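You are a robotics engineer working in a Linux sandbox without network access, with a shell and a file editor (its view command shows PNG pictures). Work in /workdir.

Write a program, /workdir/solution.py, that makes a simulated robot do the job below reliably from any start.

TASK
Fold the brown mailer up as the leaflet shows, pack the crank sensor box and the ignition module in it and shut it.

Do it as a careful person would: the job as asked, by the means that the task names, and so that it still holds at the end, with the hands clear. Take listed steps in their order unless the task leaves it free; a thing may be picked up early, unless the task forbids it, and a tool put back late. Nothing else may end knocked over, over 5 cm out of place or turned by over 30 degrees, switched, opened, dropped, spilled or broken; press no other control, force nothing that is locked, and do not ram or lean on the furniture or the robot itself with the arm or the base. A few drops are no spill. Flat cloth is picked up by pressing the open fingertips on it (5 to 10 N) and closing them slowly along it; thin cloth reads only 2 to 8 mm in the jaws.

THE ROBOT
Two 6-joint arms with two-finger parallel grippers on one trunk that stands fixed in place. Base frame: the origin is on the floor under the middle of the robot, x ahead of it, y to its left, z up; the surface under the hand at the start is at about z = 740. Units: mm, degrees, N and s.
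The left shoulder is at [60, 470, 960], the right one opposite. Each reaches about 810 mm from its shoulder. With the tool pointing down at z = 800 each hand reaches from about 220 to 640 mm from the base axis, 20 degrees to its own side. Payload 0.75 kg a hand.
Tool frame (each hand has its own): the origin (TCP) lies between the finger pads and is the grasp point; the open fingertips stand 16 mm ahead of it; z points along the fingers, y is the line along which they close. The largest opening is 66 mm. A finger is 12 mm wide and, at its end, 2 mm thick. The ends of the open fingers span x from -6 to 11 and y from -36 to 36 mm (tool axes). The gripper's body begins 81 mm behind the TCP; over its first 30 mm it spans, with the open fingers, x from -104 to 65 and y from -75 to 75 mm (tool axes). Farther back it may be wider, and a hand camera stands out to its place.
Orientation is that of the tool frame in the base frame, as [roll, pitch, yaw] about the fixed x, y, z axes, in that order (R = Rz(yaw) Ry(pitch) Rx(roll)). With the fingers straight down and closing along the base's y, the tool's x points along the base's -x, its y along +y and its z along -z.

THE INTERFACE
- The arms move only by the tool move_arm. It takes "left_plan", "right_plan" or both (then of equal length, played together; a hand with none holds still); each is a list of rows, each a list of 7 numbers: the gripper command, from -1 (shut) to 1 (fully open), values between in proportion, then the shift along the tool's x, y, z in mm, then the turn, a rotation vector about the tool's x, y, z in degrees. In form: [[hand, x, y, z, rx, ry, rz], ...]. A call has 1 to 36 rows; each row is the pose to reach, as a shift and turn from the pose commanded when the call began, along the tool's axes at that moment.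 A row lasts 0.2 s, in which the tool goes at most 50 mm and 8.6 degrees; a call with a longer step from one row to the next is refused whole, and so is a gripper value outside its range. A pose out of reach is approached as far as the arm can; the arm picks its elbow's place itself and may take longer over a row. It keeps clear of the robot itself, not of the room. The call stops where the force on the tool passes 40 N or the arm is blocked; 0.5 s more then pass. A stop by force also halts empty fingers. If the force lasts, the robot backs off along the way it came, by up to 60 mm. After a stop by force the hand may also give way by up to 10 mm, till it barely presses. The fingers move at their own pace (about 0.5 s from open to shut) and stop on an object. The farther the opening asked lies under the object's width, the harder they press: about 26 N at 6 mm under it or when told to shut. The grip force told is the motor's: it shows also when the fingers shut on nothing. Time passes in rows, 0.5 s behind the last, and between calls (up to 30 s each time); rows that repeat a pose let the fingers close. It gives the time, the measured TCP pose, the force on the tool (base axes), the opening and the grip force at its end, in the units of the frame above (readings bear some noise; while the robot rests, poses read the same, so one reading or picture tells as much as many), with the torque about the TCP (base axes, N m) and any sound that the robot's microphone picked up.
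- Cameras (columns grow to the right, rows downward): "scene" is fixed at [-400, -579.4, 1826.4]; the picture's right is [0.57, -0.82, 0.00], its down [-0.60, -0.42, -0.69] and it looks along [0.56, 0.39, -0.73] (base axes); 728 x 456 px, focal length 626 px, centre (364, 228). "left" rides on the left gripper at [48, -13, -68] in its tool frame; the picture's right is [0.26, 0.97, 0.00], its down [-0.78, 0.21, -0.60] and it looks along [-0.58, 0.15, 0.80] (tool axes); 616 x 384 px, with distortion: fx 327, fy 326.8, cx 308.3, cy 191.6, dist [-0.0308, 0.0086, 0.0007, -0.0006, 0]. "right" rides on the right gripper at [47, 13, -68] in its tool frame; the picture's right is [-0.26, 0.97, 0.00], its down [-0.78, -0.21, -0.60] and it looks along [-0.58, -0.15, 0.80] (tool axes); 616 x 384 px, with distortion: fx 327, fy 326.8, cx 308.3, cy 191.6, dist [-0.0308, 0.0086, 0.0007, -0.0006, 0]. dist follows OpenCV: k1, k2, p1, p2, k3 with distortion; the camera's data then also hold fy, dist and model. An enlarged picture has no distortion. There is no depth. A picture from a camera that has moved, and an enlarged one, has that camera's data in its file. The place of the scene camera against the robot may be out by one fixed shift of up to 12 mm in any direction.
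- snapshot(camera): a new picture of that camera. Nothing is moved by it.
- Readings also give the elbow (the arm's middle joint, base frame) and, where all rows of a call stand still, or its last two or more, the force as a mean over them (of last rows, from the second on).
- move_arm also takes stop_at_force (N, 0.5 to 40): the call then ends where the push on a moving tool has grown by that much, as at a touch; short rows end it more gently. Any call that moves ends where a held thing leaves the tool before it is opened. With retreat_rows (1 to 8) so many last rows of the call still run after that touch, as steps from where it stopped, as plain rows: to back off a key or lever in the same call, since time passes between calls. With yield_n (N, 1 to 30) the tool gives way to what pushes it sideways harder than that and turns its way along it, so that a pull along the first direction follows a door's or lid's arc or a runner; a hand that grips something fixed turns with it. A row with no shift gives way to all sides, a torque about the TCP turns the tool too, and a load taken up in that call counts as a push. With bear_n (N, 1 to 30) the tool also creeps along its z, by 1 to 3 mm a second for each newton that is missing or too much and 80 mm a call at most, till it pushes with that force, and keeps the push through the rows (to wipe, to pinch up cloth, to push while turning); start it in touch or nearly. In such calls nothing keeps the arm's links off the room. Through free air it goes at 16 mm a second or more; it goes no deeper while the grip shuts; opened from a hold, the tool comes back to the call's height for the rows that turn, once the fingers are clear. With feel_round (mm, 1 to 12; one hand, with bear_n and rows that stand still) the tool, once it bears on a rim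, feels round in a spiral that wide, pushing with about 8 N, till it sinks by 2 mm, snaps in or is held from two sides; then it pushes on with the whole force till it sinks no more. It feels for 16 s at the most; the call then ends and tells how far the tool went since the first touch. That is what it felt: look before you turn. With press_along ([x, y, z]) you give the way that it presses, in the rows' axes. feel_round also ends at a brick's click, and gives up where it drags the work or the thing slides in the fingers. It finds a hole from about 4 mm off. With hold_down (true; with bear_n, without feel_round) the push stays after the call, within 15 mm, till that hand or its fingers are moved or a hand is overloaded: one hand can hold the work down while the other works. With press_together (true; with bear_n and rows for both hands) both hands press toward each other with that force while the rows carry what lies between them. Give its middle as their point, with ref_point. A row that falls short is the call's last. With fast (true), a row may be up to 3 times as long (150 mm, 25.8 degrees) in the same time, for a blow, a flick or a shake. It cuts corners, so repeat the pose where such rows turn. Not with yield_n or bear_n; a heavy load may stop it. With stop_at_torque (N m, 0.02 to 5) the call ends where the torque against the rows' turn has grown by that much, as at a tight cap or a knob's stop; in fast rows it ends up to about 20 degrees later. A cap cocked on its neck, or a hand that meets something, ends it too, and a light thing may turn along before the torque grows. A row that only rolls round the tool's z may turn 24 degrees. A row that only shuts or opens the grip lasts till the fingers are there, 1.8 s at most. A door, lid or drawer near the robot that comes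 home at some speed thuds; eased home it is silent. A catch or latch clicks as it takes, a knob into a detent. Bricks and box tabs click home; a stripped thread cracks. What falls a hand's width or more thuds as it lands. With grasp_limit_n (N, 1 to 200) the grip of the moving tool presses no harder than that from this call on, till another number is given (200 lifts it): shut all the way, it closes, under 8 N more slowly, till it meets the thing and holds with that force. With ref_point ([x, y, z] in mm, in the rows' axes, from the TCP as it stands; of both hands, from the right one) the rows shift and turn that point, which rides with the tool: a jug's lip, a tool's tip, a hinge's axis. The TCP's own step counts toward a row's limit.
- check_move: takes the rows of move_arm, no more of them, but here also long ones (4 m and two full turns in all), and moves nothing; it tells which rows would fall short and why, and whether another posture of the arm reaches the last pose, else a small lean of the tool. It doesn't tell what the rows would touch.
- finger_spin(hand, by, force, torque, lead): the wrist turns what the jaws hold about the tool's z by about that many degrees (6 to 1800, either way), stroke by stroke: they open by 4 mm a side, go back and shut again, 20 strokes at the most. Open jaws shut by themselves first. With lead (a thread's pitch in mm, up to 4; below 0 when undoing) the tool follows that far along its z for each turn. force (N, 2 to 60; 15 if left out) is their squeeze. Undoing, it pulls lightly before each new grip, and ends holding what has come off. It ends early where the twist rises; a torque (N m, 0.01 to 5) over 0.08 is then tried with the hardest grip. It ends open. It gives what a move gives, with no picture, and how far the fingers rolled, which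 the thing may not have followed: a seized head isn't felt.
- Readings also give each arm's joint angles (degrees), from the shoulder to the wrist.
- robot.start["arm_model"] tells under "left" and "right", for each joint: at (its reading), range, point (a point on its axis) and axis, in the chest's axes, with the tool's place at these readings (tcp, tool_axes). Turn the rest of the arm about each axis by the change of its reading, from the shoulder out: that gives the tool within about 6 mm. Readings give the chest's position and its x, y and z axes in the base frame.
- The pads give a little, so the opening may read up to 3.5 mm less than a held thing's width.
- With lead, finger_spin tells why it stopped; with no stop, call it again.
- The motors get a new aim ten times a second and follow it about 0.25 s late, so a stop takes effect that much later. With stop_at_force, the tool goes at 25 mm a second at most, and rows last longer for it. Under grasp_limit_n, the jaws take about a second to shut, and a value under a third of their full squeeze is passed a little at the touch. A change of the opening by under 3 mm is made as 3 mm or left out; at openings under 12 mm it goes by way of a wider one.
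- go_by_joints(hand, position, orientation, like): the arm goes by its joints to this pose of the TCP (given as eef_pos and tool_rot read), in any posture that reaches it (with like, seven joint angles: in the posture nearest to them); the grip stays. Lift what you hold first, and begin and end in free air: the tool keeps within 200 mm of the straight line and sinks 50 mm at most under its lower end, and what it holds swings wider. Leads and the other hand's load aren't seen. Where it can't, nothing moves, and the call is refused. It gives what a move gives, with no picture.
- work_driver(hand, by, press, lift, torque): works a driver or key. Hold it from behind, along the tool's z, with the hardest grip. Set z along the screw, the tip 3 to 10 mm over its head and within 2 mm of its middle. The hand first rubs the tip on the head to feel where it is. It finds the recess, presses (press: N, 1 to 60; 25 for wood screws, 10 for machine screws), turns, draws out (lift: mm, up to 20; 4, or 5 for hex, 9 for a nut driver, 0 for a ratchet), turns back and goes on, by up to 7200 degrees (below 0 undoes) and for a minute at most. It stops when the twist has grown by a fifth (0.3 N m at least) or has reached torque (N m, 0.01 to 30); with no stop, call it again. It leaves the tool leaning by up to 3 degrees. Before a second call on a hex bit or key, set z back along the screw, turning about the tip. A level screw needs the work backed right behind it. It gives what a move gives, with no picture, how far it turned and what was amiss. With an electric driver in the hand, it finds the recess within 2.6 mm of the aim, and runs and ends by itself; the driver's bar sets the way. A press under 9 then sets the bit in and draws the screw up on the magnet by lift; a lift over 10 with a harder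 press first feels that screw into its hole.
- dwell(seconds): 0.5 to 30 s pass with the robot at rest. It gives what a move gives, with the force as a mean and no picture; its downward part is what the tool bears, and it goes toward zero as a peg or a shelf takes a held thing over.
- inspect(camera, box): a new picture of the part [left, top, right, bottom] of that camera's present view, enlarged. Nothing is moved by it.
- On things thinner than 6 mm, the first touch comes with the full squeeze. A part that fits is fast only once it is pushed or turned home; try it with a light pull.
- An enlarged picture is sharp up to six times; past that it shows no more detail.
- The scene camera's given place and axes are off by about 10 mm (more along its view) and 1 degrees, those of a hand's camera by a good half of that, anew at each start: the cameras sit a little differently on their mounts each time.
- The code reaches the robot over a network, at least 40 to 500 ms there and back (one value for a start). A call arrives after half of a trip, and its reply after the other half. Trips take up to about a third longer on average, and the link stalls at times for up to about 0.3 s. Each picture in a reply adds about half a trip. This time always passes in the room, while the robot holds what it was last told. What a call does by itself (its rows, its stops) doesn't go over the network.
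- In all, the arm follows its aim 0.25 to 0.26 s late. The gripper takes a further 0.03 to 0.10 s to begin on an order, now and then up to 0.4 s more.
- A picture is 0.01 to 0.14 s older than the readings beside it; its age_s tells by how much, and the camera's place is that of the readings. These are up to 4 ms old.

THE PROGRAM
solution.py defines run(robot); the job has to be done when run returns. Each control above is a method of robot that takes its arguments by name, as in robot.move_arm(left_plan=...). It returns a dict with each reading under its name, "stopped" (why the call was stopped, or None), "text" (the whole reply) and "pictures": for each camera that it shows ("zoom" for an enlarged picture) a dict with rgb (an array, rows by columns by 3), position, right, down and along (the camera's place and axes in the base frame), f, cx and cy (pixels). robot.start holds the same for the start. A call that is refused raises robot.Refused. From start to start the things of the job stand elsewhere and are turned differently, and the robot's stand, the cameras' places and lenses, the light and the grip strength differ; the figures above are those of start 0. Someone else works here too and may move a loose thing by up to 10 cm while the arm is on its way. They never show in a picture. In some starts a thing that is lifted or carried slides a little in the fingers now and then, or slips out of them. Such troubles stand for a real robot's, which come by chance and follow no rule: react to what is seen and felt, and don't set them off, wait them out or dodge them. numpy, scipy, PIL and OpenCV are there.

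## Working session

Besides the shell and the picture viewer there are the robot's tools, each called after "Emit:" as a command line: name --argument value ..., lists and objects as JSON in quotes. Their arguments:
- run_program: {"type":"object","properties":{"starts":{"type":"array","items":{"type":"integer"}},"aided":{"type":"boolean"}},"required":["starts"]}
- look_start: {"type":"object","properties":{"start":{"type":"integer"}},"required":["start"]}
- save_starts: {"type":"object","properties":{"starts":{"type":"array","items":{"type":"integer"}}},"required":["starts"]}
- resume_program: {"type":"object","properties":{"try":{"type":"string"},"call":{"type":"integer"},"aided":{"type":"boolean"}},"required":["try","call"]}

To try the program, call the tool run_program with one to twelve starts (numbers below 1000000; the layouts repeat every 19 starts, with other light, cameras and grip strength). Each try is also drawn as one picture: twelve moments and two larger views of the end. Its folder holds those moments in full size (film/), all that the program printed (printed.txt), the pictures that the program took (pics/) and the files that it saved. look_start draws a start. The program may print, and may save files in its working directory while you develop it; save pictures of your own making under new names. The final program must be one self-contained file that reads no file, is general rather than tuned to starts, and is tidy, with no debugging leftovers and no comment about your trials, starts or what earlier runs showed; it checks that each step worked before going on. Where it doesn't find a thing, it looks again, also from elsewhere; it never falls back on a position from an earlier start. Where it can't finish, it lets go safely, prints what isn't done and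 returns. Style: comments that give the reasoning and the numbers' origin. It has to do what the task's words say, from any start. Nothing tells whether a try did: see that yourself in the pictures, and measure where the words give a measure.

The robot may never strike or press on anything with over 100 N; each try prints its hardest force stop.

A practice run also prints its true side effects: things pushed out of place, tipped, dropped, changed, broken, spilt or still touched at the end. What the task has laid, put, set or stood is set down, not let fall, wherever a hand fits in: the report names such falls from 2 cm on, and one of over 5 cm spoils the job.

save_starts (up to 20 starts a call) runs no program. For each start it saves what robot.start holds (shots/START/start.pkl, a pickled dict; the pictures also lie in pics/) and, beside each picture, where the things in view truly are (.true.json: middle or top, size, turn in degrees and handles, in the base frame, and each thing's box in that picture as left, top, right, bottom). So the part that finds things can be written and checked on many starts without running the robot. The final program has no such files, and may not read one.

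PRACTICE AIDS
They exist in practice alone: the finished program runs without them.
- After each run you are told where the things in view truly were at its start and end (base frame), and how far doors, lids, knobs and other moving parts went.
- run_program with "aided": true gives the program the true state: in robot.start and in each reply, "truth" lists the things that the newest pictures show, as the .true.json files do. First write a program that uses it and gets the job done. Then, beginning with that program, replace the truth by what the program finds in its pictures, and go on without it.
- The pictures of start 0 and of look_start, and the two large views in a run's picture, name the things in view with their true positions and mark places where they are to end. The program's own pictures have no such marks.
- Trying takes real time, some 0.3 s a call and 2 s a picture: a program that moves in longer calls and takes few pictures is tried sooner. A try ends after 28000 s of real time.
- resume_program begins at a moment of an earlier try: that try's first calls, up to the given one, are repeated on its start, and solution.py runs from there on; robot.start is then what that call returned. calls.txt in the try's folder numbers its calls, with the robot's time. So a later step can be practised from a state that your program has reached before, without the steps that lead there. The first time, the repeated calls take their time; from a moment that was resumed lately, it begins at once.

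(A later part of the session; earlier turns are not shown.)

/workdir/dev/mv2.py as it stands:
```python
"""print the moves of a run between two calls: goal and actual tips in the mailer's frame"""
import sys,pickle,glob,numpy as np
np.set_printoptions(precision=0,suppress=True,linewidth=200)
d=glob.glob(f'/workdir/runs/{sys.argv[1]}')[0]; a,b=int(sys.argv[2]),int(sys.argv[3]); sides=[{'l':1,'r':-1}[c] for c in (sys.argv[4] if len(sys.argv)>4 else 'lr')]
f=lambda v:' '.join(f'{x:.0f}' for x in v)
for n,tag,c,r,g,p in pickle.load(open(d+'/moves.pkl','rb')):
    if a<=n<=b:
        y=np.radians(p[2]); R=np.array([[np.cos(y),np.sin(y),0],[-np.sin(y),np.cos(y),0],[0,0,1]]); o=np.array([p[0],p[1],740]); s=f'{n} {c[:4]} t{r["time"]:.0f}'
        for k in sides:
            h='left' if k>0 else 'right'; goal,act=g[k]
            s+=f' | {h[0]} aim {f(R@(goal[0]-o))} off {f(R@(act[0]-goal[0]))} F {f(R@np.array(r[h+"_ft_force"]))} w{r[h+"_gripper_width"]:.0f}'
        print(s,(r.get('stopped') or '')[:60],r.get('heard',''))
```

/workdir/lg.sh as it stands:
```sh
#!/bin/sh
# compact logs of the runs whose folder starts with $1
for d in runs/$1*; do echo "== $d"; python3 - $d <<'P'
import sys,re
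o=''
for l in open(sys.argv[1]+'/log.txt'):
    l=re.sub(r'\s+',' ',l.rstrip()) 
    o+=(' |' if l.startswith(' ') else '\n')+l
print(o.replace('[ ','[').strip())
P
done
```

Emit:
run_program --starts '[12,0,1,2,3,4]' --aided true

```text
start 12: the program ran to its end; ended at 1083 s after 613 calls; force stops 0; side effects: none; picture: runs/054_start12/film.png
truly, at the start (base frame, mm): brown mailer middle [349.0, -58.0, 741.0], turned -87.0 degrees; crank sensor box middle [336.0, -364.0, 749.0], turned 153.0 degrees; brown mailer inside top [353.0, -57.0, 743.0], turned -87.0 degrees; ignition module middle [399.0, 300.0, 748.0], turned -128.0 degrees; brown mailer left wall top middle [340.0, 102.0, 742.0], turned to -0.0 degrees (shut 90.0, open 0.0); brown mailer left outer wall middle [342.0, 67.0, 742.0], turned to -0.0 degrees (shut 90.0, open 0.0); brown mailer left inner wall middle [338.0, 136.0, 742.0], turned to -0.0 degrees (shut 90.0, open 0.0); brown mailer left front ear middle [259.0, 51.0, 742.0], turned to -0.0 degrees (shut 90.0, open 0.0); brown mailer left back ear middle [427.0, 60.0, 741.0], turned to 0.0 degrees (shut 90.0, open 0.0); brown mailer front wall middle [264.0, -62.0, 741.0], turned to 0.0 degrees (shut 90.0, open 0.0); brown mailer back wall middle [434.0, -53.0, 741.0], turned to -0.0 degrees (shut 90.0, open 0.0); brown mailer left lid wing middle [513.0, 57.0, 741.0], turned to 0.0 degrees (shut 90.0, open 0.0); brown mailer right inner wall middle [359.0, -252.0, 741.0], turned to -0.0 degrees (shut 90.0, open 0.0); brown mailer right wall top middle [358.0, -217.0, 741.0], turned to -0.0 degrees (shut 90.0, open 0.0); brown mailer right outer wall middle [356.0, -183.0, 741.0], turned to -0.0 degrees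 (shut 90.0, open 0.0); brown mailer right front ear middle [271.0, -176.0, 741.0], turned to -0.0 degrees (shut 90.0, open 0.0)
truly, at the end (base frame, mm): brown mailer middle [474.0, 0.0, 741.0], turned -91.0 degrees; crank sensor box middle [467.0, -32.0, 752.0], turned 179.0 degrees; ignition module middle [464.0, 30.0, 751.0], turned 179.0 degrees; brown mailer right lid wing middle [470.0, -83.0, 816.0], turned to 88.2 degrees (shut 90.0, open 0.0); brown mailer right wall top middle [473.0, -91.0, 805.0], turned to 88.4 degrees (shut 90.0, open 0.0); brown mailer left lid wing middle [471.0, 82.0, 816.0], turned to 88.2 degrees (shut 90.0, open 0.0); brown mailer left wall top middle [475.0, 90.0, 805.0], turned to 88.8 degrees (shut 90.0, open 0.0); brown mailer right outer wall middle [473.0, -94.0, 773.0], turned to 89.6 degrees (shut 90.0, open 0.0); brown mailer right inner wall middle [473.0, -87.0, 774.0], turned to 90.9 degrees (shut 90.0, open 0.0); brown mailer right back ear middle [503.0, -91.0, 771.0], turned to 89.5 degrees (shut 90.0, open 0.0); brown mailer left outer wall middle [475.0, 93.0, 773.0], turned to 89.6 degrees (shut 90.0, open 0.0); brown mailer tuck flap middle [414.0, 0.0, 855.0], turned to 53.7 degrees (shut 90.0, open 0.0); brown mailer lid middle [484.0, -1.0, 835.0], turned to 53.8 degrees (shut 90.0, open 0.0); brown mailer front wall middle [421.0, 0.0, 773.0], turned to 90.8 degrees (shut 90.0, open 0.0); brown mailer back wall middle [527.0, -1.0, 773.0], turned to 91.2 degrees (shut 90.0, open 0.0); leaflet middle [738.0, 27.0, 873.0], turned -96.0 degrees
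truly, parts that move: brown mailer left wall top turns from 90 (shut) to 0 (open) degrees: -0 at the start, -1.6 to 99 on the way, 88.8 at the end; brown mailer left outer wall turns from 90 (shut) to 0 (open) degrees: -0 at the start, -0.1 to 90.4 on the way, 89.6 at the end; brown mailer left inner wall turns from 90 (shut) to 0 (open) degrees: -0 at the start, -0 to 107.6 on the way, 90.5 at the end; brown mailer left front ear turns from 90 (shut) to 0 (open) degrees: -0 at the start, -27.8 to 156.9 on the way, 89.5 at the end; brown mailer left back ear turns from 90 (shut) to 0 (open) degrees: 0 at the start, -35.7 to 156.7 on the way, 89.5 at the end; brown mailer front wall turns from 90 (shut) to 0 (open) degrees: 0 at the start, 0 to 148.3 on the way, 90.8 at the end; brown mailer back wall turns from 90 (shut) to 0 (open) degrees: -0 at the start, -0 to 150.3 on the way, 91.2 at the end; brown mailer left lid wing turns from 90 (shut) to 0 (open) degrees: 0 at the start, 0 to 147.3 on the way, 88.2 at the end
Trying again: the crank sensor box is not in the hand
Not done: could not shut the lid

start 0: the program ran to its end; ended at 1335 s after 617 calls; force stops 0; side effects: none; picture: runs/054_start0/film.png
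truly, at the start (base frame, mm): brown mailer middle [309.0, -155.0, 741.0], turned -57.0 degrees; crank sensor box middle [351.0, -497.0, 749.0], turned -80.0 degrees; brown mailer inside top [312.0, -153.0, 743.0], turned -57.0 degrees; ignition module middle [356.0, 252.0, 748.0], turned 79.0 degrees; brown mailer left back ear middle [317.0, -14.0, 741.0], turned to 0.0 degrees (shut 90.0, open 0.0); brown mailer left lid wing middle [394.0, 25.0, 741.0], turned to 0.0 degrees (shut 90.0, open 0.0); brown mailer back wall middle [381.0, -109.0, 741.0], turned to -0.0 degrees (shut 90.0, open 0.0); brown mailer lid middle [451.0, -63.0, 741.0], turned to -0.0 degrees (shut 90.0, open 0.0); brown mailer left outer wall middle [241.0, -51.0, 741.0], turned to -0.0 degrees (shut 90.0, open 0.0); brown mailer left wall top middle [222.0, -21.0, 741.0], turned to 0.0 degrees (shut 90.0, open 0.0); brown mailer left inner wall middle [203.0, 7.0, 741.0], turned to 0.0 degrees (shut 90.0, open 0.0); brown mailer tuck flap middle [518.0, -20.0, 741.0], turned to -0.0 degrees (shut 90.0, open 0.0); brown mailer right inner wall middle [415.0, -318.0, 741.0], turned to 0.0 degrees (shut 90.0, open 0.0); brown mailer right wall top middle [396.0, -290.0, 741.0], turned to 0.0 degrees (shut 90.0, open 0.0); brown mailer right outer wall middle [377.0, -260.0, 741.0], turned to -0.0 degrees (shut 90.0, open 0.0); brown mailer right front ear middle [300.0, -297.0, 741.0], turned to -0.0 degrees (shut 90.0, open 0.0)
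truly, at the end (base frame, mm): brown mailer middle [411.0, -8.0, 741.0], turned -90.0 degrees; crank sensor box middle [417.0, -38.0, 752.0], turned 1.0 degrees; brown mailer inside top [415.0, -8.0, 743.0], turned -90.0 degrees; ignition module middle [417.0, 22.0, 751.0], turned 180.0 degrees; brown mailer right lid wing middle [407.0, -91.0, 815.0], turned to 88.3 degrees (shut 90.0, open 0.0); brown mailer right wall top middle [411.0, -99.0, 805.0], turned to 89.9 degrees (shut 90.0, open 0.0); brown mailer left lid wing middle [407.0, 74.0, 815.0], turned to 88.3 degrees (shut 90.0, open 0.0); brown mailer left wall top middle [411.0, 82.0, 805.0], turned to 89.5 degrees (shut 90.0, open 0.0); brown mailer right outer wall middle [411.0, -102.0, 773.0], turned to 89.6 degrees (shut 90.0, open 0.0); brown mailer right inner wall middle [411.0, -95.0, 774.0], turned to 89.5 degrees (shut 90.0, open 0.0); brown mailer left outer wall middle [411.0, 85.0, 773.0], turned to 89.6 degrees (shut 90.0, open 0.0); brown mailer right back ear middle [440.0, -99.0, 771.0], turned to 89.5 degrees (shut 90.0, open 0.0); brown mailer tuck flap middle [351.0, -8.0, 854.0], turned to 54.8 degrees (shut 90.0, open 0.0); brown mailer lid middle [420.0, -8.0, 834.0], turned to 54.5 degrees (shut 90.0, open 0.0); brown mailer front wall middle [357.0, -8.0, 773.0], turned to 90.8 degrees (shut 90.0, open 0.0); brown mailer back wall middle [464.0, -9.0, 773.0], turned to 91.2 degrees (shut 90.0, open 0.0)
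truly, parts that move: brown mailer left back ear turns from 90 (shut) to 0 (open) degrees: 0 at the start, -36.6 to 156.6 on the way, 89.5 at the end; brown mailer left lid wing turns from 90 (shut) to 0 (open) degrees: 0 at the start, -6.9 to 148 on the way, 88.3 at the end; brown mailer back wall turns from 90 (shut) to 0 (open) degrees: -0 at the start, -0 to 150.2 on the way, 91.2 at the end; brown mailer lid turns from 90 (shut) to 0 (open) degrees: -0 at the start, -1.6 to 86.8 on the way, 54.5 at the end; brown mailer left outer wall turns from 90 (shut) to 0 (open) degrees: -0 at the start, -0.5 to 90.5 on the way, 89.6 at the end; brown mailer left wall top turns from 90 (shut) to 0 (open) degrees: 0 at the start, -1.6 to 99 on the way, 89.5 at the end; brown mailer left inner wall turns from 90 (shut) to 0 (open) degrees: 0 at the start, 0 to 111 on the way, 89.8 at the end; brown mailer tuck flap turns from 90 (shut) to 0 (open) degrees: -0 at the start, -0 to 113.6 on the way, 54.8 at the end
Not done: could not shut the lid

start 1: the program ran to its end; ended at 1205 s after 602 calls; force stops 0; side effects: none; picture: runs/054_start1/film.png
truly, at the start (base frame, mm): brown mailer middle [354.0, -11.0, 741.0], turned -97.0 degrees; crank sensor box middle [348.0, -336.0, 749.0], turned 139.0 degrees; brown mailer inside top [358.0, -11.0, 743.0], turned -97.0 degrees; ignition module middle [453.0, 235.0, 750.0], turned -117.0 degrees; brown mailer right outer wall middle [340.0, -135.0, 741.0], turned to -0.0 degrees (shut 90.0, open 0.0); brown mailer right wall top middle [336.0, -169.0, 741.0], turned to 0.0 degrees (shut 90.0, open 0.0); brown mailer right inner wall middle [332.0, -203.0, 741.0], turned to 0.0 degrees (shut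 90.0, open 0.0); brown mailer right front ear middle [257.0, -114.0, 742.0], turned to -0.0 degrees (shut 90.0, open 0.0); brown mailer right back ear middle [425.0, -133.0, 741.0], turned to 0.0 degrees (shut 90.0, open 0.0); brown mailer left outer wall middle [368.0, 114.0, 741.0], turned to -0.0 degrees (shut 90.0, open 0.0); brown mailer left front ear middle [283.0, 112.0, 742.0], turned to -0.0 degrees (shut 90.0, open 0.0); brown mailer left wall top middle [372.0, 148.0, 741.0], turned to -0.0 degrees (shut 90.0, open 0.0); brown mailer front wall middle [269.0, -1.0, 742.0], turned to -0.0 degrees (shut 90.0, open 0.0); brown mailer left inner wall middle [376.0, 182.0, 741.0], turned to -0.0 degrees (shut 90.0, open 0.0); brown mailer left back ear middle [450.0, 93.0, 741.0], turned to 0.0 degrees (shut 90.0, open 0.0); brown mailer back wall middle [439.0, -20.0, 741.0], turned to 0.0 degrees (shut 90.0, open 0.0)
truly, at the end (base frame, mm): brown mailer middle [470.0, 4.0, 741.0], turned -92.0 degrees; crank sensor box middle [466.0, -27.0, 752.0], turned 178.0 degrees; ignition module middle [463.0, 33.0, 751.0], turned -3.0 degrees; brown mailer right lid wing middle [464.0, -79.0, 816.0], turned to 88.2 degrees (shut 90.0, open 0.0); brown mailer right wall top middle [467.0, -86.0, 804.0], turned to 92.8 degrees (shut 90.0, open 0.0); brown mailer left lid wing middle [468.0, 87.0, 816.0], turned to 88.2 degrees (shut 90.0, open 0.0); brown mailer left wall top middle [472.0, 94.0, 804.0], turned to 90.6 degrees (shut 90.0, open 0.0); brown mailer right outer wall middle [467.0, -90.0, 773.0], turned to 89.6 degrees (shut 90.0, open 0.0); brown mailer right inner wall middle [467.0, -82.0, 773.0], turned to 86.5 degrees (shut 90.0, open 0.0); brown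 mailer right back ear middle [497.0, -87.0, 771.0], turned to 89.5 degrees (shut 90.0, open 0.0); brown mailer left outer wall middle [472.0, 97.0, 773.0], turned to 89.6 degrees (shut 90.0, open 0.0); brown mailer left inner wall middle [472.0, 90.0, 773.0], turned to 88.8 degrees (shut 90.0, open 0.0); brown mailer tuck flap middle [410.0, 6.0, 856.0], turned to 52.3 degrees (shut 90.0, open 0.0); brown mailer lid middle [479.0, 4.0, 835.0], turned to 53.8 degrees (shut 90.0, open 0.0); brown mailer front wall middle [416.0, 6.0, 773.0], turned to 90.8 degrees (shut 90.0, open 0.0); brown mailer back wall middle [523.0, 2.0, 773.0], turned to 91.2 degrees (shut 90.0, open 0.0)
truly, parts that move: brown mailer right outer wall turns from 90 (shut) to 0 (open) degrees: -0 at the start, -0.1 to 90.6 on the way, 89.6 at the end; brown mailer right wall top turns from 90 (shut) to 0 (open) degrees: 0 at the start, -1.6 to 97.4 on the way, 92.8 at the end; brown mailer right inner wall turns from 90 (shut) to 0 (open) degrees: 0 at the start, 0 to 111.1 on the way, 86.5 at the end; brown mailer right front ear turns from 90 (shut) to 0 (open) degrees: -0 at the start, -26.8 to 159.3 on the way, 89.5 at the end; brown mailer right back ear turns from 90 (shut) to 0 (open) degrees: 0 at the start, -45.7 to 155.2 on the way, 89.5 at the end; brown mailer left outer wall turns from 90 (shut) to 0 (open) degrees: -0 at the start, -1.1 to 90.4 on the way, 89.6 at the end; brown mailer left front ear turns from 90 (shut) to 0 (open) degrees: -0 at the start, -26.8 to 154.8 on the way, 89.5 at the end; brown mailer left wall top turns from 90 (shut) to 0 (open) degrees: -0 at the start, -1.5 to 98.3 on the way, 90.6 at the end
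Not done: could not shut the lid

start 2: the program ran to its end; ended at 161 s after 126 calls; force stops 0; side effects: none; picture: runs/054_start2/film.png
truly, at the start (base frame, mm): brown mailer middle [271.0, -79.0, 741.0], turned -88.0 degrees; crank sensor box middle [283.0, -494.0, 749.0], turned -94.0 degrees; brown mailer inside top [275.0, -79.0, 743.0], turned -88.0 degrees; ignition module middle [341.0, 280.0, 748.0], turned 78.0 degrees; brown mailer left back ear middle [352.0, 37.0, 741.0], turned to 0.0 degrees (shut 90.0, open 0.0); brown mailer left wall top middle [266.0, 81.0, 741.0], turned to 0.0 degrees (shut 90.0, open 0.0); brown mailer left outer wall middle [267.0, 46.0, 741.0], turned to -0.0 degrees (shut 90.0, open 0.0); brown mailer left inner wall middle [265.0, 115.0, 741.0], turned to 0.0 degrees (shut 90.0, open 0.0); brown mailer left lid wing middle [437.0, 31.0, 741.0], turned to 0.0 degrees (shut 90.0, open 0.0); brown mailer back wall middle [356.0, -76.0, 741.0], turned to -0.0 degrees (shut 90.0, open 0.0); brown mailer left front ear middle [183.0, 32.0, 741.0], turned to -0.0 degrees (shut 90.0, open 0.0); brown mailer lid middle [440.0, -74.0, 741.0], turned to -0.0 degrees (shut 90.0, open 0.0); brown mailer right lid wing middle [443.0, -179.0, 741.0], turned to 0.0 degrees (shut 90.0, open 0.0); brown mailer right back ear middle [358.0, -190.0, 741.0], turned to 0.0 degrees (shut 90.0, open 0.0); brown mailer right inner wall middle [276.0, -273.0, 741.0], turned to 0.0 degrees (shut 90.0, open 0.0); brown mailer front wall middle [186.0, -81.0, 741.0], turned to 0.0 degrees (shut 90.0, open 0.0)
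truly, at the end (base frame, mm): brown mailer middle [271.0, -79.0, 742.0], turned -88.0 degrees; crank sensor box middle [283.0, -494.0, 749.0], turned -94.0 degrees; brown mailer inside top [275.0, -79.0, 743.0], turned -88.0 degrees; ignition module middle [544.0, 361.0, 748.0], turned -165.0 degrees; brown mailer right inner wall middle [276.0, -273.0, 742.0], turned to 0.0 degrees (shut 90.0, open 0.0); brown mailer right wall top middle [275.0, -239.0, 741.0], turned to -0.0 degrees (shut 90.0, open 0.0); brown mailer right outer wall middle [274.0, -204.0, 742.0], turned to -0.0 degrees (shut 90.0, open 0.0); brown mailer right front ear middle [190.0, -195.0, 742.0], turned to -0.0 degrees (shut 90.0, open 0.0); brown mailer right back ear middle [358.0, -190.0, 742.0], turned to 0.0 degrees (shut 90.0, open 0.0); brown mailer right lid wing middle [443.0, -179.0, 742.0], turned to -0.0 degrees (shut 90.0, open 0.0); brown mailer front wall middle [186.0, -81.0, 742.0], turned to -0.0 degrees (shut 90.0, open 0.0); brown mailer back wall middle [356.0, -77.0, 742.0], turned to -0.0 degrees (shut 90.0, open 0.0); brown mailer left inner wall middle [265.0, 115.0, 742.0], turned to -0.0 degrees (shut 90.0, open 0.0); brown mailer lid middle [440.0, -74.0, 742.0], turned to 0.0 degrees (shut 90.0, open 0.0); brown mailer left wall top middle [266.0, 81.0, 742.0], turned to -0.0 degrees (shut 90.0, open 0.0)
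truly, parts that move: brown mailer left back ear turns from 90 (shut) to 0 (open) degrees: 0 at the start, 0 to 0 on the way, 0 at the end; brown mailer left wall top turns from 90 (shut) to 0 (open) degrees: 0 at the start, 0 to 0 on the way, -0 at the end; brown mailer left outer wall turns from 90 (shut) to 0 (open) degrees: -0 at the start, -0 to -0 on the way, 0 at the end; brown mailer left inner wall turns from 90 (shut) to 0 (open) degrees: 0 at the start, 0 to 0 on the way, -0 at the end; brown mailer left lid wing turns from 90 (shut) to 0 (open) degrees: 0 at the start, 0 to 0 on the way, 0 at the end; brown mailer back wall turns from 90 (shut) to 0 (open) degrees: -0 at the start, -0 to -0 on the way, -0 at the end; brown mailer left front ear turns from 90 (shut) to 0 (open) degrees: -0 at the start, -0 to -0 on the way, -0 at the end; brown mailer lid turns from 90 (shut) to 0 (open) degrees: -0 at the start, -0 to -0 on the way, 0 at the end
Trying again: the crank sensor box has gone
Trying again: the crank sensor box has gone
Trying again: the crank sensor box has gone
Trying again: the crank sensor box has gone
Trying again: the crank sensor box has gone
Not done: the crank sensor box could not be put aside

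start 3: the program ran to its end; ended at 1141 s after 659 calls; force stops 0; side effects: none; picture: runs/054_start3/film.png
truly, at the start (base frame, mm): brown mailer middle [356.0, 113.0, 741.0], turned -88.0 degrees; crank sensor box middle [495.0, -188.0, 749.0], turned -142.0 degrees; brown mailer inside top [360.0, 113.0, 743.0], turned -88.0 degrees; ignition module middle [381.0, 425.0, 748.0], turned -135.0 degrees; brown mailer right front ear middle [276.0, -4.0, 741.0], turned to -0.0 degrees (shut 90.0, open 0.0); brown mailer right outer wall middle [360.0, -12.0, 741.0], turned to -0.0 degrees (shut 90.0, open 0.0); brown mailer right wall top middle [362.0, -47.0, 741.0], turned to 0.0 degrees (shut 90.0, open 0.0); brown mailer right inner wall middle [363.0, -81.0, 741.0], turned to 0.0 degrees (shut 90.0, open 0.0); brown mailer front wall middle [270.0, 110.0, 741.0], turned to 0.0 degrees (shut 90.0, open 0.0); brown mailer right back ear middle [444.0, 2.0, 741.0], turned to 0.0 degrees (shut 90.0, open 0.0); brown mailer left wall top middle [350.0, 273.0, 741.0], turned to 0.0 degrees (shut 90.0, open 0.0); brown mailer left inner wall middle [348.0, 307.0, 741.0], turned to 0.0 degrees (shut 90.0, open 0.0); brown mailer left outer wall middle [351.0, 238.0, 741.0], turned to -0.0 degrees (shut 90.0, open 0.0); brown mailer left back ear middle [435.0, 230.0, 741.0], turned to 0.0 degrees (shut 90.0, open 0.0); brown mailer left front ear middle [267.0, 223.0, 741.0], turned to -0.0 degrees (shut 90.0, open 0.0); brown mailer back wall middle [441.0, 116.0, 741.0], turned to -0.0 degrees (shut 90.0, open 0.0)
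truly, at the end (base frame, mm): brown mailer middle [393.0, 3.0, 741.0], turned -85.0 degrees; crank sensor box middle [397.0, -26.0, 752.0], turned -174.0 degrees; ignition module middle [384.0, 32.0, 751.0], turned -174.0 degrees; brown mailer right lid wing middle [397.0, -80.0, 815.0], turned to 88.3 degrees (shut 90.0, open 0.0); brown mailer right wall top middle [401.0, -87.0, 805.0], turned to 88.5 degrees (shut 90.0, open 0.0); brown mailer left lid wing middle [382.0, 85.0, 815.0], turned to 88.3 degrees (shut 90.0, open 0.0); brown mailer left wall top middle [385.0, 92.0, 805.0], turned to 89.1 degrees (shut 90.0, open 0.0); brown mailer right outer wall middle [402.0, -91.0, 773.0], turned to 89.6 degrees (shut 90.0, open 0.0); brown mailer right inner wall middle [401.0, -83.0, 774.0], turned to 90.8 degrees (shut 90.0, open 0.0); brown mailer left outer wall middle [385.0, 96.0, 773.0], turned to 89.6 degrees (shut 90.0, open 0.0); brown mailer right back ear middle [431.0, -85.0, 771.0], turned to 89.5 degrees (shut 90.0, open 0.0); brown mailer tuck flap middle [334.0, -3.0, 854.0], turned to 55.4 degrees (shut 90.0, open 0.0); brown mailer lid middle [403.0, 3.0, 834.0], turned to 54.2 degrees (shut 90.0, open 0.0); brown mailer front wall middle [340.0, -2.0, 773.0], turned to 90.9 degrees (shut 90.0, open 0.0); brown mailer back wall middle [446.0, 7.0, 773.0], turned to 91.2 degrees (shut 90.0, open 0.0)
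truly, parts that move: brown mailer right front ear turns from 90 (shut) to 0 (open) degrees: -0 at the start, -26.1 to 157.8 on the way, 89.5 at the end; brown mailer right outer wall turns from 90 (shut) to 0 (open) degrees: -0 at the start, -0.1 to 90.5 on the way, 89.6 at the end; brown mailer right wall top turns from 90 (shut) to 0 (open) degrees: 0 at the start, -0.2 to 98 on the way, 88.5 at the end; brown mailer right inner wall turns from 90 (shut) to 0 (open) degrees: 0 at the start, 0 to 110.5 on the way, 90.8 at the end; brown mailer front wall turns from 90 (shut) to 0 (open) degrees: 0 at the start, 0 to 147.7 on the way, 90.9 at the end; brown mailer right back ear turns from 90 (shut) to 0 (open) degrees: 0 at the start, -36.7 to 157.8 on the way, 89.5 at the end; brown mailer left wall top turns from 90 (shut) to 0 (open) degrees: 0 at the start, -0.2 to 98.6 on the way, 89.1 at the end; brown mailer left inner wall turns from 90 (shut) to 0 (open) degrees: 0 at the start, 0 to 112.3 on the way, 90.3 at the end
Not done: could not shut the lid

start 4: the program ran to its end; ended at 1040 s after 588 calls; force stops 0; side effects: none; picture: runs/054_start4/film.png
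truly, at the start (base frame, mm): brown mailer middle [314.0, 37.0, 741.0], turned -104.0 degrees; crank sensor box middle [549.0, -250.0, 749.0], turned 88.0 degrees; brown mailer inside top [318.0, 36.0, 743.0], turned -104.0 degrees; ignition module middle [293.0, 405.0, 748.0], turned -1.0 degrees; brown mailer left inner wall middle [363.0, 225.0, 741.0], turned to 0.0 degrees (shut 90.0, open 0.0); brown mailer right outer wall middle [283.0, -84.0, 741.0], turned to -0.0 degrees (shut 90.0, open 0.0); brown mailer right wall top middle [274.0, -117.0, 741.0], turned to 0.0 degrees (shut 90.0, open 0.0); brown mailer left wall top middle [354.0, 192.0, 741.0], turned to 0.0 degrees (shut 90.0, open 0.0); brown mailer right inner wall middle [266.0, -151.0, 741.0], turned to 0.0 degrees (shut 90.0, open 0.0); brown mailer right front ear middle [204.0, -52.0, 741.0], turned to -0.0 degrees (shut 90.0, open 0.0); brown mailer right back ear middle [367.0, -94.0, 741.0], turned to 0.0 degrees (shut 90.0, open 0.0); brown mailer left back ear middle [424.0, 127.0, 741.0], turned to 0.0 degrees (shut 90.0, open 0.0); brown mailer left outer wall middle [345.0, 158.0, 741.0], turned to -0.0 degrees (shut 90.0, open 0.0); brown mailer front wall middle [232.0, 59.0, 741.0], turned to 0.0 degrees (shut 90.0, open 0.0); brown mailer back wall middle [397.0, 16.0, 741.0], turned to -0.0 degrees (shut 90.0, open 0.0); brown mailer left lid wing middle [505.0, 97.0, 741.0], turned to 0.0 degrees (shut 90.0, open 0.0)
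truly, at the end (base frame, mm): brown mailer middle [423.0, 5.0, 741.0], turned -90.0 degrees; crank sensor box middle [429.0, -27.0, 752.0], turned 0.0 degrees; brown mailer inside top [427.0, 5.0, 743.0], turned -90.0 degrees; ignition module middle [426.0, 36.0, 751.0], turned -1.0 degrees; brown mailer right lid wing middle [420.0, -77.0, 815.0], turned to 88.4 degrees (shut 90.0, open 0.0); brown mailer right wall top middle [423.0, -85.0, 805.0], turned to 88.2 degrees (shut 90.0, open 0.0); brown mailer left lid wing middle [419.0, 88.0, 815.0], turned to 88.3 degrees (shut 90.0, open 0.0); brown mailer left wall top middle [423.0, 95.0, 805.0], turned to 88.9 degrees (shut 90.0, open 0.0); brown mailer right outer wall middle [423.0, -88.0, 773.0], turned to 89.6 degrees (shut 90.0, open 0.0); brown mailer right inner wall middle [423.0, -81.0, 774.0], turned to 91.2 degrees (shut 90.0, open 0.0); brown mailer right back ear middle [453.0, -85.0, 771.0], turned to 89.5 degrees (shut 90.0, open 0.0); brown mailer left outer wall middle [423.0, 99.0, 773.0], turned to 89.6 degrees (shut 90.0, open 0.0); brown mailer tuck flap middle [364.0, 5.0, 854.0], turned to 55.2 degrees (shut 90.0, open 0.0); brown mailer lid middle [433.0, 5.0, 834.0], turned to 54.0 degrees (shut 90.0, open 0.0); brown mailer front wall middle [370.0, 5.0, 773.0], turned to 90.8 degrees (shut 90.0, open 0.0); brown mailer back wall middle [476.0, 5.0, 773.0], turned to 91.2 degrees (shut 90.0, open 0.0)
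truly, parts that move: brown mailer left inner wall turns from 90 (shut) to 0 (open) degrees: 0 at the start, 0 to 110.9 on the way, 90.4 at the end; brown mailer right outer wall turns from 90 (shut) to 0 (open) degrees: -0 at the start, -0.1 to 90.9 on the way, 89.6 at the end; brown mailer right wall top turns from 90 (shut) to 0 (open) degrees: 0 at the start, -1.6 to 95.1 on the way, 88.2 at the end; brown mailer left wall top turns from 90 (shut) to 0 (open) degrees: 0 at the start, -1.5 to 99 on the way, 88.9 at the end; brown mailer right inner wall turns from 90 (shut) to 0 (open) degrees: 0 at the start, 0 to 111.5 on the way, 91.2 at the end; brown mailer right front ear turns from 90 (shut) to 0 (open) degrees: -0 at the start, -25.4 to 157.3 on the way, 89.5 at the end; brown mailer right back ear turns from 90 (shut) to 0 (open) degrees: 0 at the start, -29 to 156.8 on the way, 89.5 at the end; brown mailer left back ear turns from 90 (shut) to 0 (open) degrees: 0 at the start, -29 to 157.2 on the way, 89.5 at the end
Not done: could not shut the lid
```

```bash
cd /workdir; ./lg.sh 054_start0;  ./lg.sh 054_start2; ./lg.sh 054_start12
```

```text
== runs/054_start0
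CAL 1.4 16 [306.1 -154.7 33.2] off [-2.9 0.7 0.2] L [-0.4 -0.1 0.3 0.8 0.7 1.6] R [-0.3 -0.5 0.7 1.7 -0.5 -3.9]
park ignition module (54, 94s) | [56] ignit [352.5 254. 79. ] 0.71 err [0.5 1.1 -0.2] z748 | [59] ignit [353.5 254. 78. ] 0.72 err [1.5 1.1 -1.2] z748 | [74] ignit [536. 361.5 196. ] 0.61 err [-2.6 -1.9 -0.2] z748
park crank sensor box (75, 132s) | [77] crank [346. -491.5 278. ] 0.61 err [-3.1 4.7 -2.2] z749 | [80] crank [349.5 -495. 280. ] 0.81 err [0.4 1.2 -0.2] z749 | [97] crank [534. -363.5 345. ] 0.64 err [-1.8 0.1 -0.2] z749 | [100] q0.20 moved [0.3 -2.5 -0.4]
slide (100, 174s) | [112] q0.32 moved [-2.6 -19.4 2.9] | [114] q0.21
slide AGAIN (114, 199s) | [128] q0.32 moved [4.9 -5.3 1.1]
lift the wing (128, 223s) | [137] q0.24 | [147] q0.23 RLW=10
crease the front wall (147, 259s) | [156] q0.19 | [172] q0.27 moved [-4. 0.7 -1.6] FW=26 RLW=13
raise the back wall (172, 313s) | [177] q0.26 | [188] q0.26 BW=57 RLW=17(13) | [193] q0.32 RLW=13
slide (193, 363s) | [205] q0.31 BW=54?
fold the back wall (205, 385s) | [214] q0.25 | [228] q0.23 BW=89 LBE=-12(-19) RBE=-19?
fold the front wall (228, 438s) | [243] q0.22 FW=87 LFE=-8(-12) LBE=-12(-19) RFE=-12
flatten the wing (243, 479s) | [254] q0.23 LBE=-11(-19) RLW=0
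fold the right front ear (254, 507s) | [269] q0.24 FW=85 LBE=-13(-19) RFE=90?
fold the right back ear (269, 544s) | [282] q0.24 BW=87 RBE=93?
fold the left front ear (282, 578s) | [293] q0.30 LBE=-19? RBE=90 | [306] q0.32 FW=84 LFE=94?
fold the left back ear (306, 633s) | [319] q0.31 BW=89 LBE=92?
set the front wall upright (319, 667s) | [327] q0.31 FW=88
curl the right side (327, 685s) | [338] q0.16 LBE=95(91) | [348] q0.16 RIW=8?
raise the right side (348, 732s) | [360] q0.15 ROW=53(50) RWT=12? RIW=7?
roll in the right side (360, 768s) | [368] q0.27 LBE=92 RWT=12(8) RIW=6(16) | heard 376 click, click | [382] q0.24 ROW=92(90) RWT=84(81) RIW=96?
curl the left side (382, 823s) | [393] q0.19 LFE=95 ROW=89 | [404] q0.19 LWT=4? LIW=7?
raise the left side (404, 868s) | [416] q0.18 LOW=51 LWT=12? LIW=10?
roll in the left side (416, 900s) | [425] q0.35 LIW=11(17) | heard 433 click, click | [439] q0.30 err [2.1 1.8 0.4] LOW=92? LWT=84(81) LIW=96?
pack ignition module (442, 961s) | [444] ignit [535. 361.5 196. ] 0.61 err [-3.6 -1.9 -0.2] z748 | [447] ignit [537.5 361.5 197. ] 0.79 err [-1.1 -1.9 0.8] z748 | [457] q0.26 moved [-1.6 -1.5 -0.8] LOW=87(90) ROW=83(90) | [459] ignit [404. 25.4 179.2] 0.61 err [-3.6 -0.6 0.1] z829 | in hand [-1. -1. -8.] tip z 825 [50, 53, 59, 60, 61, 58, 55, 53, 51, 46] | [471] q0.31 err [1.5 1.2 0.7] LOW=92(90) | [472] ignit [405.5 24.4 180. ] 0.57 err [-2.1 -0.7 0.8] z751 | [474] q0.26 ROW=83(90) | [475] ignit [405. 24.8 180. ] 0.68 err [-2.6 -0.2 0.8] z751 | lies -36.0 45.0 5.0 54.0
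pack crank sensor box (475, 1012s) | [477] crank [531. -362.5 345. ] 0.65 err [-4.8 1.1 -0.2] z749 | [480] crank [536. -361.5 345. ] 0.82 err [0.2 2.1 -0.2] z749 | [490] q0.30 moved [1.9 1.5 0.9] err [2.1 1.8 0.6] LOW=93? | [492] crank [402.3 -31. 0.2] 0.65 err [-2.5 3. -0. ] z826 | in hand [-2. 1. -10.] tip z 823 [35, 39, 46, 53, 60, 65, 64, 62, 61, 57] | [504] q0.26 moved [-1.8 -1.5 -0.8] LOW=89 ROW=84(90) | [505] crank [406.6 -29.2 0. ] 0.51 err [-0.2 3.8 -0.2] z752 | [507] q0.31 err [1.3 1.3 0.7] LOW=92(90) | [508] crank [407.4 -35.5 0. ] 0.69 err [0.6 -2.6 -0.2] z752 | lies -39.0 51.0 -57.0 -8.0
fold the tuck flap (508, 1066s) | [514] q0.24 err [1.4 1.5 0.7] LWT=84(90) LIW=96(90) | [529] q0.26 TF=67 LWT=84(91) LIW=96(90)
fold the left wing (529, 1116s) | [541] q0.27 LLW=87(85) LWT=84(91) LIW=96(90)
fold the right wing (541, 1146s) | [552] q0.26 L=4(-1) LLW=91? LWT=84(90) LIW=96(90) ROW=91 RWT=84(90) RIW=96(91) | [565] q0.28 L=1(-1) LWT=84(90) LIW=96(90) RLW=88 RWT=84(90) RIW=96(90)
shut the lid (565, 1202s) | [571] q0.26 LLW=91(85) LWT=84(90) RWT=84(90) RIW=96(89) | [586] q0.28 L=54 TF=53(56) LWT=84(90) RWT=84(90) RIW=96(89)
shut the lid AGAIN (586, 1255s) | [599] q0.27 moved [3.9 -0.3 0.1] L=55 TF=52(55) LWT=84(90) RWT=84(90) RIW=96(90)
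shut the lid AGAIN (599, 1290s) | [614] q0.26 moved [2.8 -0.8 0.5] L=55 TF=52(55) LWT=84(90) RWT=84(90) RIW=96(90)
FAILED could not shut the lid
END calls 617 t 1334.3 cpu 61 FW=88 BW=91 L=55 TF=52 LFE=90 LBE=90 LLW=91 LOW=86 LWT=84 LIW=96 RFE=90 RBE=90 RLW=91 ROW=91 RWT=84 RIW=96
== runs/054_start2
CAL 1.6 14 [266.2 -77.9 2.2] off [-4.6 0.9 0.7] L [-1.1 -0.4 0.3 2.7 1.9 -4.2] R [-0.4 0. 0.1 2.4 0.1 -2.4]
park ignition module (52, 69s) | [54] ignit [335. 282.5 78. ] 0.80 err [3. 0.8 -0.7] z748 | [57] ignit [336. 281.5 78. ] 0.75 err [4. -0.2 -0.7] z748 | [72] ignit [534. 362.5 196. ] 0.63 err [-0. -2.6 0.3] z748
park crank sensor box (73, 99s) | [75] crank [282.5 -489. 266. ] 0.61 err [-0.9 3.9 -0.7] z749 | [78] crank [282. -491.5 267. ] 0.39 err [-1.4 1.4 0.3] z749
BLOCKED the crank sensor box has gone | [82] crank [282.5 -488. 266. ] 0.60 err [-0.9 4.9 -0.7] z749 | [84] crank [200. -264. 97.] 0.30 err [-83.4 228.9 -169.7] z749 | [86] crank [281.5 -491. 266. ] 0.81 err [-1.9 1.9 -0.7] z749 | [89] crank [282.5 -491. 266. ] 0.39 err [-0.9 1.9 -0.7] z749
BLOCKED the crank sensor box has gone | [93] crank [282.5 -489. 266. ] 0.59 err [-0.9 3.9 -0.7] z749 | [95] crank [284. -468. 266.] 0.42 err [0.6 24.9 -0.7] z749 | [97] crank [281.5 -491. 266. ] 0.81 err [-1.9 1.9 -0.7] z749 | [100] crank [283. -491. 265.] 0.39 err [-0.4 1.9 -1.7] z749
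BLOCKED the crank sensor box has gone | [104] crank [282.5 -488. 267. ] 0.60 err [-0.9 4.9 0.3] z749 | [106] crank [200. -264. 97.] 0.30 err [-83.4 228.9 -169.7] z749 | [108] crank [281.5 -491. 266. ] 0.81 err [-1.9 1.9 -0.7] z749 | [111] crank [283. -491. 265.] 0.40 err [-0.4 1.9 -1.7] z749
BLOCKED the crank sensor box has gone | [115] crank [282.5 -489. 266. ] 0.59 err [-0.9 3.9 -0.7] z749 | [117] crank [200. -264. 97.] 0.30 err [-83.4 228.9 -169.7] z749 | [119] crank [281.5 -491. 266. ] 0.81 err [-1.9 1.9 -0.7] z749 | [122] crank [282. -491. 267.] 0.39 err [-1.4 1.9 0.3] z749
BLOCKED the crank sensor box has gone | [126] crank [282.5 -489. 266. ] 0.60 err [-0.9 3.9 -0.7] z749
FAILED the crank sensor box could not be put aside
END calls 126 t 160.5 cpu 14
== runs/054_start12
CAL 2.5 16 [351.1 -59.7 3.3] off [2.1 1.3 0.2] L [0.2 0.2 -0.4 0. -0.7 2. ] R [1. 0.3 -0.4 -2. -1.1 -1.4]
park ignition module (50, 68s) | [52] ignit [401. 298.5 231. ] 0.72 err [1.4 -3. -1.2] z748 | [55] ignit [401. 297. 231.] 0.80 err [1.4 -4.5 -1.2] z748 | [69] ignit [536.5 363.5 195. ] 0.55 err [0.1 -2.6 -1.2] z748 | [71] ignit [535. 362.5 196. ] 0.70 err [-1.4 -3.6 -0.2] z748
park crank sensor box (72, 98s) | [74] crank [337.5 -363.5 154. ] 0.78 err [-1.9 -0.8 0.8] z749 | [77] crank [338.5 -362. 153. ] 0.78 err [-0.9 0.7 -0.2] z749 | [93] crank [531. -362.5 165. ] 0.63 err [-6.4 0.4 -0.2] z749 | [96] q0.31 err [1. -2.4 0. ]
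slide (96, 129s) | [110] q0.32 moved [7. -7.1 0.2] err [1.1 -2.7 -0.1]
lift the wing (110, 148s) | [119] q0.25 | [130] q0.26
lift the wing AGAIN (130, 178s) | [140] q0.24 RLW=24(25)
crease the front wall (140, 198s) | [149] q0.23 | [164] q0.28 moved [-2.5 -1.1 -1. ] FW=26? RLW=25
raise the back wall (164, 241s) | [171] q0.29 | [183] q0.29 moved [-1.5 -1.7 -0.9] BW=54 RLW=25(27) | [188] q0.31 err [1.4 -2.5 -0.2] RLW=28
slide (188, 287s) | [200] q0.31 err [1.7 -2.7 -0.3] BW=51?
fold the back wall (200, 305s) | [206] q0.29 | [221] q0.30 BW=89 LBE=-15(-18) RBE=-19?
fold the front wall (221, 348s) | [237] q0.30 FW=88 LFE=-13 RFE=-13
flatten the wing (237, 384s) | [248] q0.30 RLW=0
fold the right front ear (248, 407s) | [261] q0.32 FW=85 RFE=92?
fold the right back ear (261, 436s) | [274] q0.31 BW=86 RBE=90?
fold the left front ear (274, 465s) | [284] q0.31 err [1.8 -2.6 0.1] LBE=-19? | [296] q0.31 err [2.2 -2.3 -0.1] FW=85 LFE=91
fold the left back ear (296, 508s) | [309] q0.32 err [1.8 -2.1 0.1] BW=85 LBE=92?
curl the right side (309, 538s) | [320] q0.27 | [331] q0.26 RWT=5? RIW=7?
raise the right side (331, 576s) | [341] q0.26 ROW=50 RWT=15? RIW=6?
roll in the right side (341, 602s) | [352] q0.34 RWT=14(5) RIW=5(16) | heard 360 click, click | [366] q0.30 FW=88 ROW=91 RWT=84(80) RIW=96?
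curl the left side (366, 648s) | [375] q0.20 moved [2.9 -1.8 0.3] err [2.1 -2.3 0.3] LFE=90 | [385] q0.22 err [2.1 -2.3 0. ] LWT=4? LIW=7?
raise the left side (385, 683s) | [394] q0.26 err [2.4 -2.2 0.2] LOW=49 LWT=11? LIW=10?
roll in the left side (394, 708s) | [403] q0.35 err [1.7 -3.3 -0.1] LIW=10(18) | heard 411 click, click | [417] q0.30 err [2. -1.6 0.1] LOW=92? LWT=84(80) LIW=96?
pack ignition module (420, 757s) | [422] ignit [536.5 362.5 196. ] 0.55 err [0.1 -3.6 -0.2] z748 | [424] ignit [535. 362.5 196. ] 0.70 err [-1.4 -3.6 -0.2] z748 | [427] ignit [538.5 361.5 197. ] 0.77 err [2.1 -4.6 0.8] z748 | [435] q0.31 moved [-2.4 1. -0.7] LOW=88 ROW=83(90) | [437] ignit [417.4 33.7 178.8] 0.62 err [-1.3 -2.9 -0.5] z828 | in hand [0. 0. -6.] tip z 824 [52, 57, 59, 62, 59, 57, 52, 48, 45, 44] | [449] q0.31 moved [2.4 -0.6 0.9] err [2.3 -1.9 0.4] LOW=92(90) | [450] ignit [418.3 28.5 180. ] 0.60 err [-0.4 -4.1 0.8] z751 | [452] q0.30 moved [-1.9 0.7 -1. ] ROW=83(90) | [453] ignit [416.4 31.7 180. ] 0.74 err [-2.3 -0.9 0.8] z751 | lies -39.0 42.0 5.0 55.0
pack crank sensor box (453, 797s) | [455] crank [531. -363.5 165. ] 0.63 err [-6.4 -0.6 -0.2] z749 | [458] crank [539.5 -363.5 165. ] 0.80 err [2.1 -1.6 -0.2] z749
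BLOCKED the crank sensor box is not in the hand | [466] q0.30 ROW=83(90) | [467] crank [428. 1.4 90. ] 0.29 err [-93. 280.4 -75.2] z749 | [469] q0.31 moved [4. -0.2 0.6] err [2.5 -1.7 0.4] FW=88? | [470] crank [420.6 10.7 167. ] 0.26 err [-100.4 289.7 1.8] z749 | [472] crank [516. -281. 165.] 0.63 err [-5. -2. -0.2] z749 | [475] crank [522.5 -278.5 165. ] 0.82 err [1.5 0.5 -0.2] z749 | [484] q0.31 err [2.1 -1.9 0.3] | [486] crank [414.4 -29.7 179.7] 0.71 err [-1.6 0.7 0.5] z823 tilt 1 | in hand [-3. 1. -12.] tip z 822 [36, 37, 43, 52, 62, 68, 70, 67, 64, 62] | [498] q0.30 ROW=83(90) | [499] crank [421.8 -29.6 180. ] 0.63 err [0.8 -1.2 0.8] z752 | [501] q0.31 moved [3.5 -0.9 0.7] err [2.5 -2.2 0.5] FW=88? ROW=86(90) | [502] crank [422.7 -35.4 0. ] 0.65 err [1.7 -7. -179.2] z752 | lies -40.0 50.0 -61.0 -12.0
fold the tuck flap (502, 860s) | [510] q0.22 err [3. -1.6 0.4] LWT=84(89) LIW=96(92) | [525] q0.25 TF=65 LWT=84(90) LIW=96(91)
fold the left wing (525, 903s) | [538] q0.26 err [2.2 -1.9 0.1] LLW=87 LWT=84(90) LIW=96(91)
fold the right wing (538, 930s) | [549] q0.31 LOW=89? LWT=84(89) LIW=96(90) RWT=84(89) RIW=96(91) | [562] q0.32 LWT=84(89) LIW=96(90) RLW=87 RWT=84(90) RIW=96(91)
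shut the lid (562, 978s) | [568] q0.32 LWT=84(89) RWT=84(88) RIW=96(91) | [583] q0.26 moved [55.7 -2.5 -0.4] L=49(47) TF=63(65) LWT=84(89) RIW=96(91) | [585] q0.31 L=48 TF=63(65) LWT=84(89) RIW=96(91)
shut the lid AGAIN (588, 1036s) | [591] q0.31 LWT=84(89) RLW=82(88) RIW=96(91) | [606] q0.30 moved [4. 0.5 -0.3] L=54 TF=52(54) LWT=84(89) RLW=82(88) RIW=96(91)
shut the lid AGAIN (606, 1070s)
BLOCKED the right hand cannot reach | [613] q0.31 L=54? TF=52? LWT=84(89) LIW=96(90) RLW=81(88) RIW=96(91)
FAILED could not shut the lid
END calls 613 t 1082.5 cpu 60 FW=89 BW=91 L=54 TF=52 LFE=90 LBE=90 LLW=89 LOW=87 LWT=84 LIW=96 RFE=90 RBE=90 RLW=81 ROW=91 RWT=84 RIW=96
```

```bash
cd /workdir; python3 dev/mv2.py 054_start0 571 598 r; python3 dev/mv2.py 054_start12 568 583 r; ls runs/054_start0/film; cat runs/050*/printed.txt | tail -22 | cut -c1-330
```

```text
572 go_b t1223 | r aim -10 -215 210 off 9 152 45 F -1 -4 -0 w66  
573 move t1225 | r aim 53 0 218 off 1 -2 3 F -4 -6 -1 w58  
574 move t1227 | r aim 53 0 218 off -0 3 2 F 0 1 1 w58  
575 move t1228 | r aim 53 0 218 off -0 3 2 F 0 -0 2 w58  
576 move t1230 | r aim 53 0 218 off -1 -0 -5 F 0 0 1 w58  
577 move t1233 | r aim 11 0 164 off -1 -0 -1 F -0 -0 1 w49  
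578 move t1237 | r aim -21 0 104 off -0 2 3 F -2 1 7 w39  
579 move t1238 | r aim -28 0 83 off 2 3 11 F -0 1 8 w40  
580 move t1240 | r aim -43 -0 86 off 3 1 2 F -0 -3 4 w66  
581 move t1243 | r aim -48 -0 58 off 2 1 3 F -0 -1 20 w66  
582 dwel t1248 | r aim -48 -0 58 off 2 1 3 F 0 -0 18 w66  
583 move t1249 | r aim -47 -0 73 off -1 -1 -4 F -1 1 -0 w66  
584 move t1251 | r aim -47 -0 163 off 1 -2 -6 F -1 -0 -2 w66  
585 go_b t1255 | r aim -47 -0 163 off 38 -213 45 F 4 2 0 w66  
587 go_b t1261 | r aim -10 -213 210 off 9 149 45 F -1 -4 -1 w66  
588 move t1264 | r aim 53 0 218 off 2 -3 2 F -3 -5 0 w58  
589 move t1265 | r aim 53 0 218 off 0 1 -0 F -2 -4 -0 w58  
590 move t1268 | r aim 11 0 164 off -0 1 -4 F 3 5 -1 w48  
591 move t1272 | r aim -21 0 104 off -3 3 1 F -0 1 2 w40  
592 move t1274 | r aim -28 0 83 off -0 2 -0 F 2 4 -1 w40  
593 move t1275 | r aim -43 -0 86 off 2 -0 1 F -2 -4 1 w66  
594 move t1278 | r aim -48 -0 58 off 3 1 4 F 1 -1 18 w66  
595 dwel t1283 | r aim -48 -0 58 off 3 1 3 F -0 -1 17 w66  
596 move t1285 | r aim -47 -0 73 off 0 -0 -4 F -0 -1 -1 w66  
597 move t1286 | r aim -47 -0 163 off 3 1 -5 F 0 1 -1 w66  
598 go_b t1290 | r aim -47 -0 163 off 37 -213 45 F 4 3 0 w66  
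569 go_b t996 | r aim -9 -215 210 off 8 151 46 F -2 -3 -1 w66  
570 move t997 | r aim 53 0 218 off 2 -2 2 F -4 -5 -0 w58  
571 move t998 | r aim 53 0 218 off -1 -1 -2 F -3 -5 -1 w58  
572 move t999 | r aim 53 0 218 off 0 1 -4 F 4 7 1 w58  
573 move t1000 | r aim 53 0 218 off 0 2 2 F 3 5 1 w58  
574 move t1004 | r aim 11 0 164 off 3 0 6 F 4 5 3 w49  
575 move t1007 | r aim -21 0 104 off -4 7 5 F -2 -1 3 w40  
576 move t1008 | r aim -28 0 83 off 1 3 2 F 2 5 1 w40  
577 move t1009 | r aim -43 -0 86 off -0 2 4 F -4 -4 2 w66  
578 move t1012 | r aim -48 -0 58 off -7 -3 -13 F 1 0 2 w66  
579 dwel t1016 | r aim -48 -0 58 off -7 -3 -14 F -0 1 2 w66  
580 move t1018 | r aim -47 -0 73 off -2 0 -2 F -0 -1 -2 w66  
581 move t1019 | r aim -47 -0 163 off 2 -0 -3 F 0 -0 -2 w66  
582 go_b t1022 | r aim -47 -0 163 off 38 -212 45 F 3 3 0 w66  
00_0s.png
01_52s.png
02_90s.png
03_142s.png
04_220s.png
05_310s.png
06_483s.png
07_631s.png
08_781s.png
09_963s.png
10_1129s.png
11_1335s.png
```

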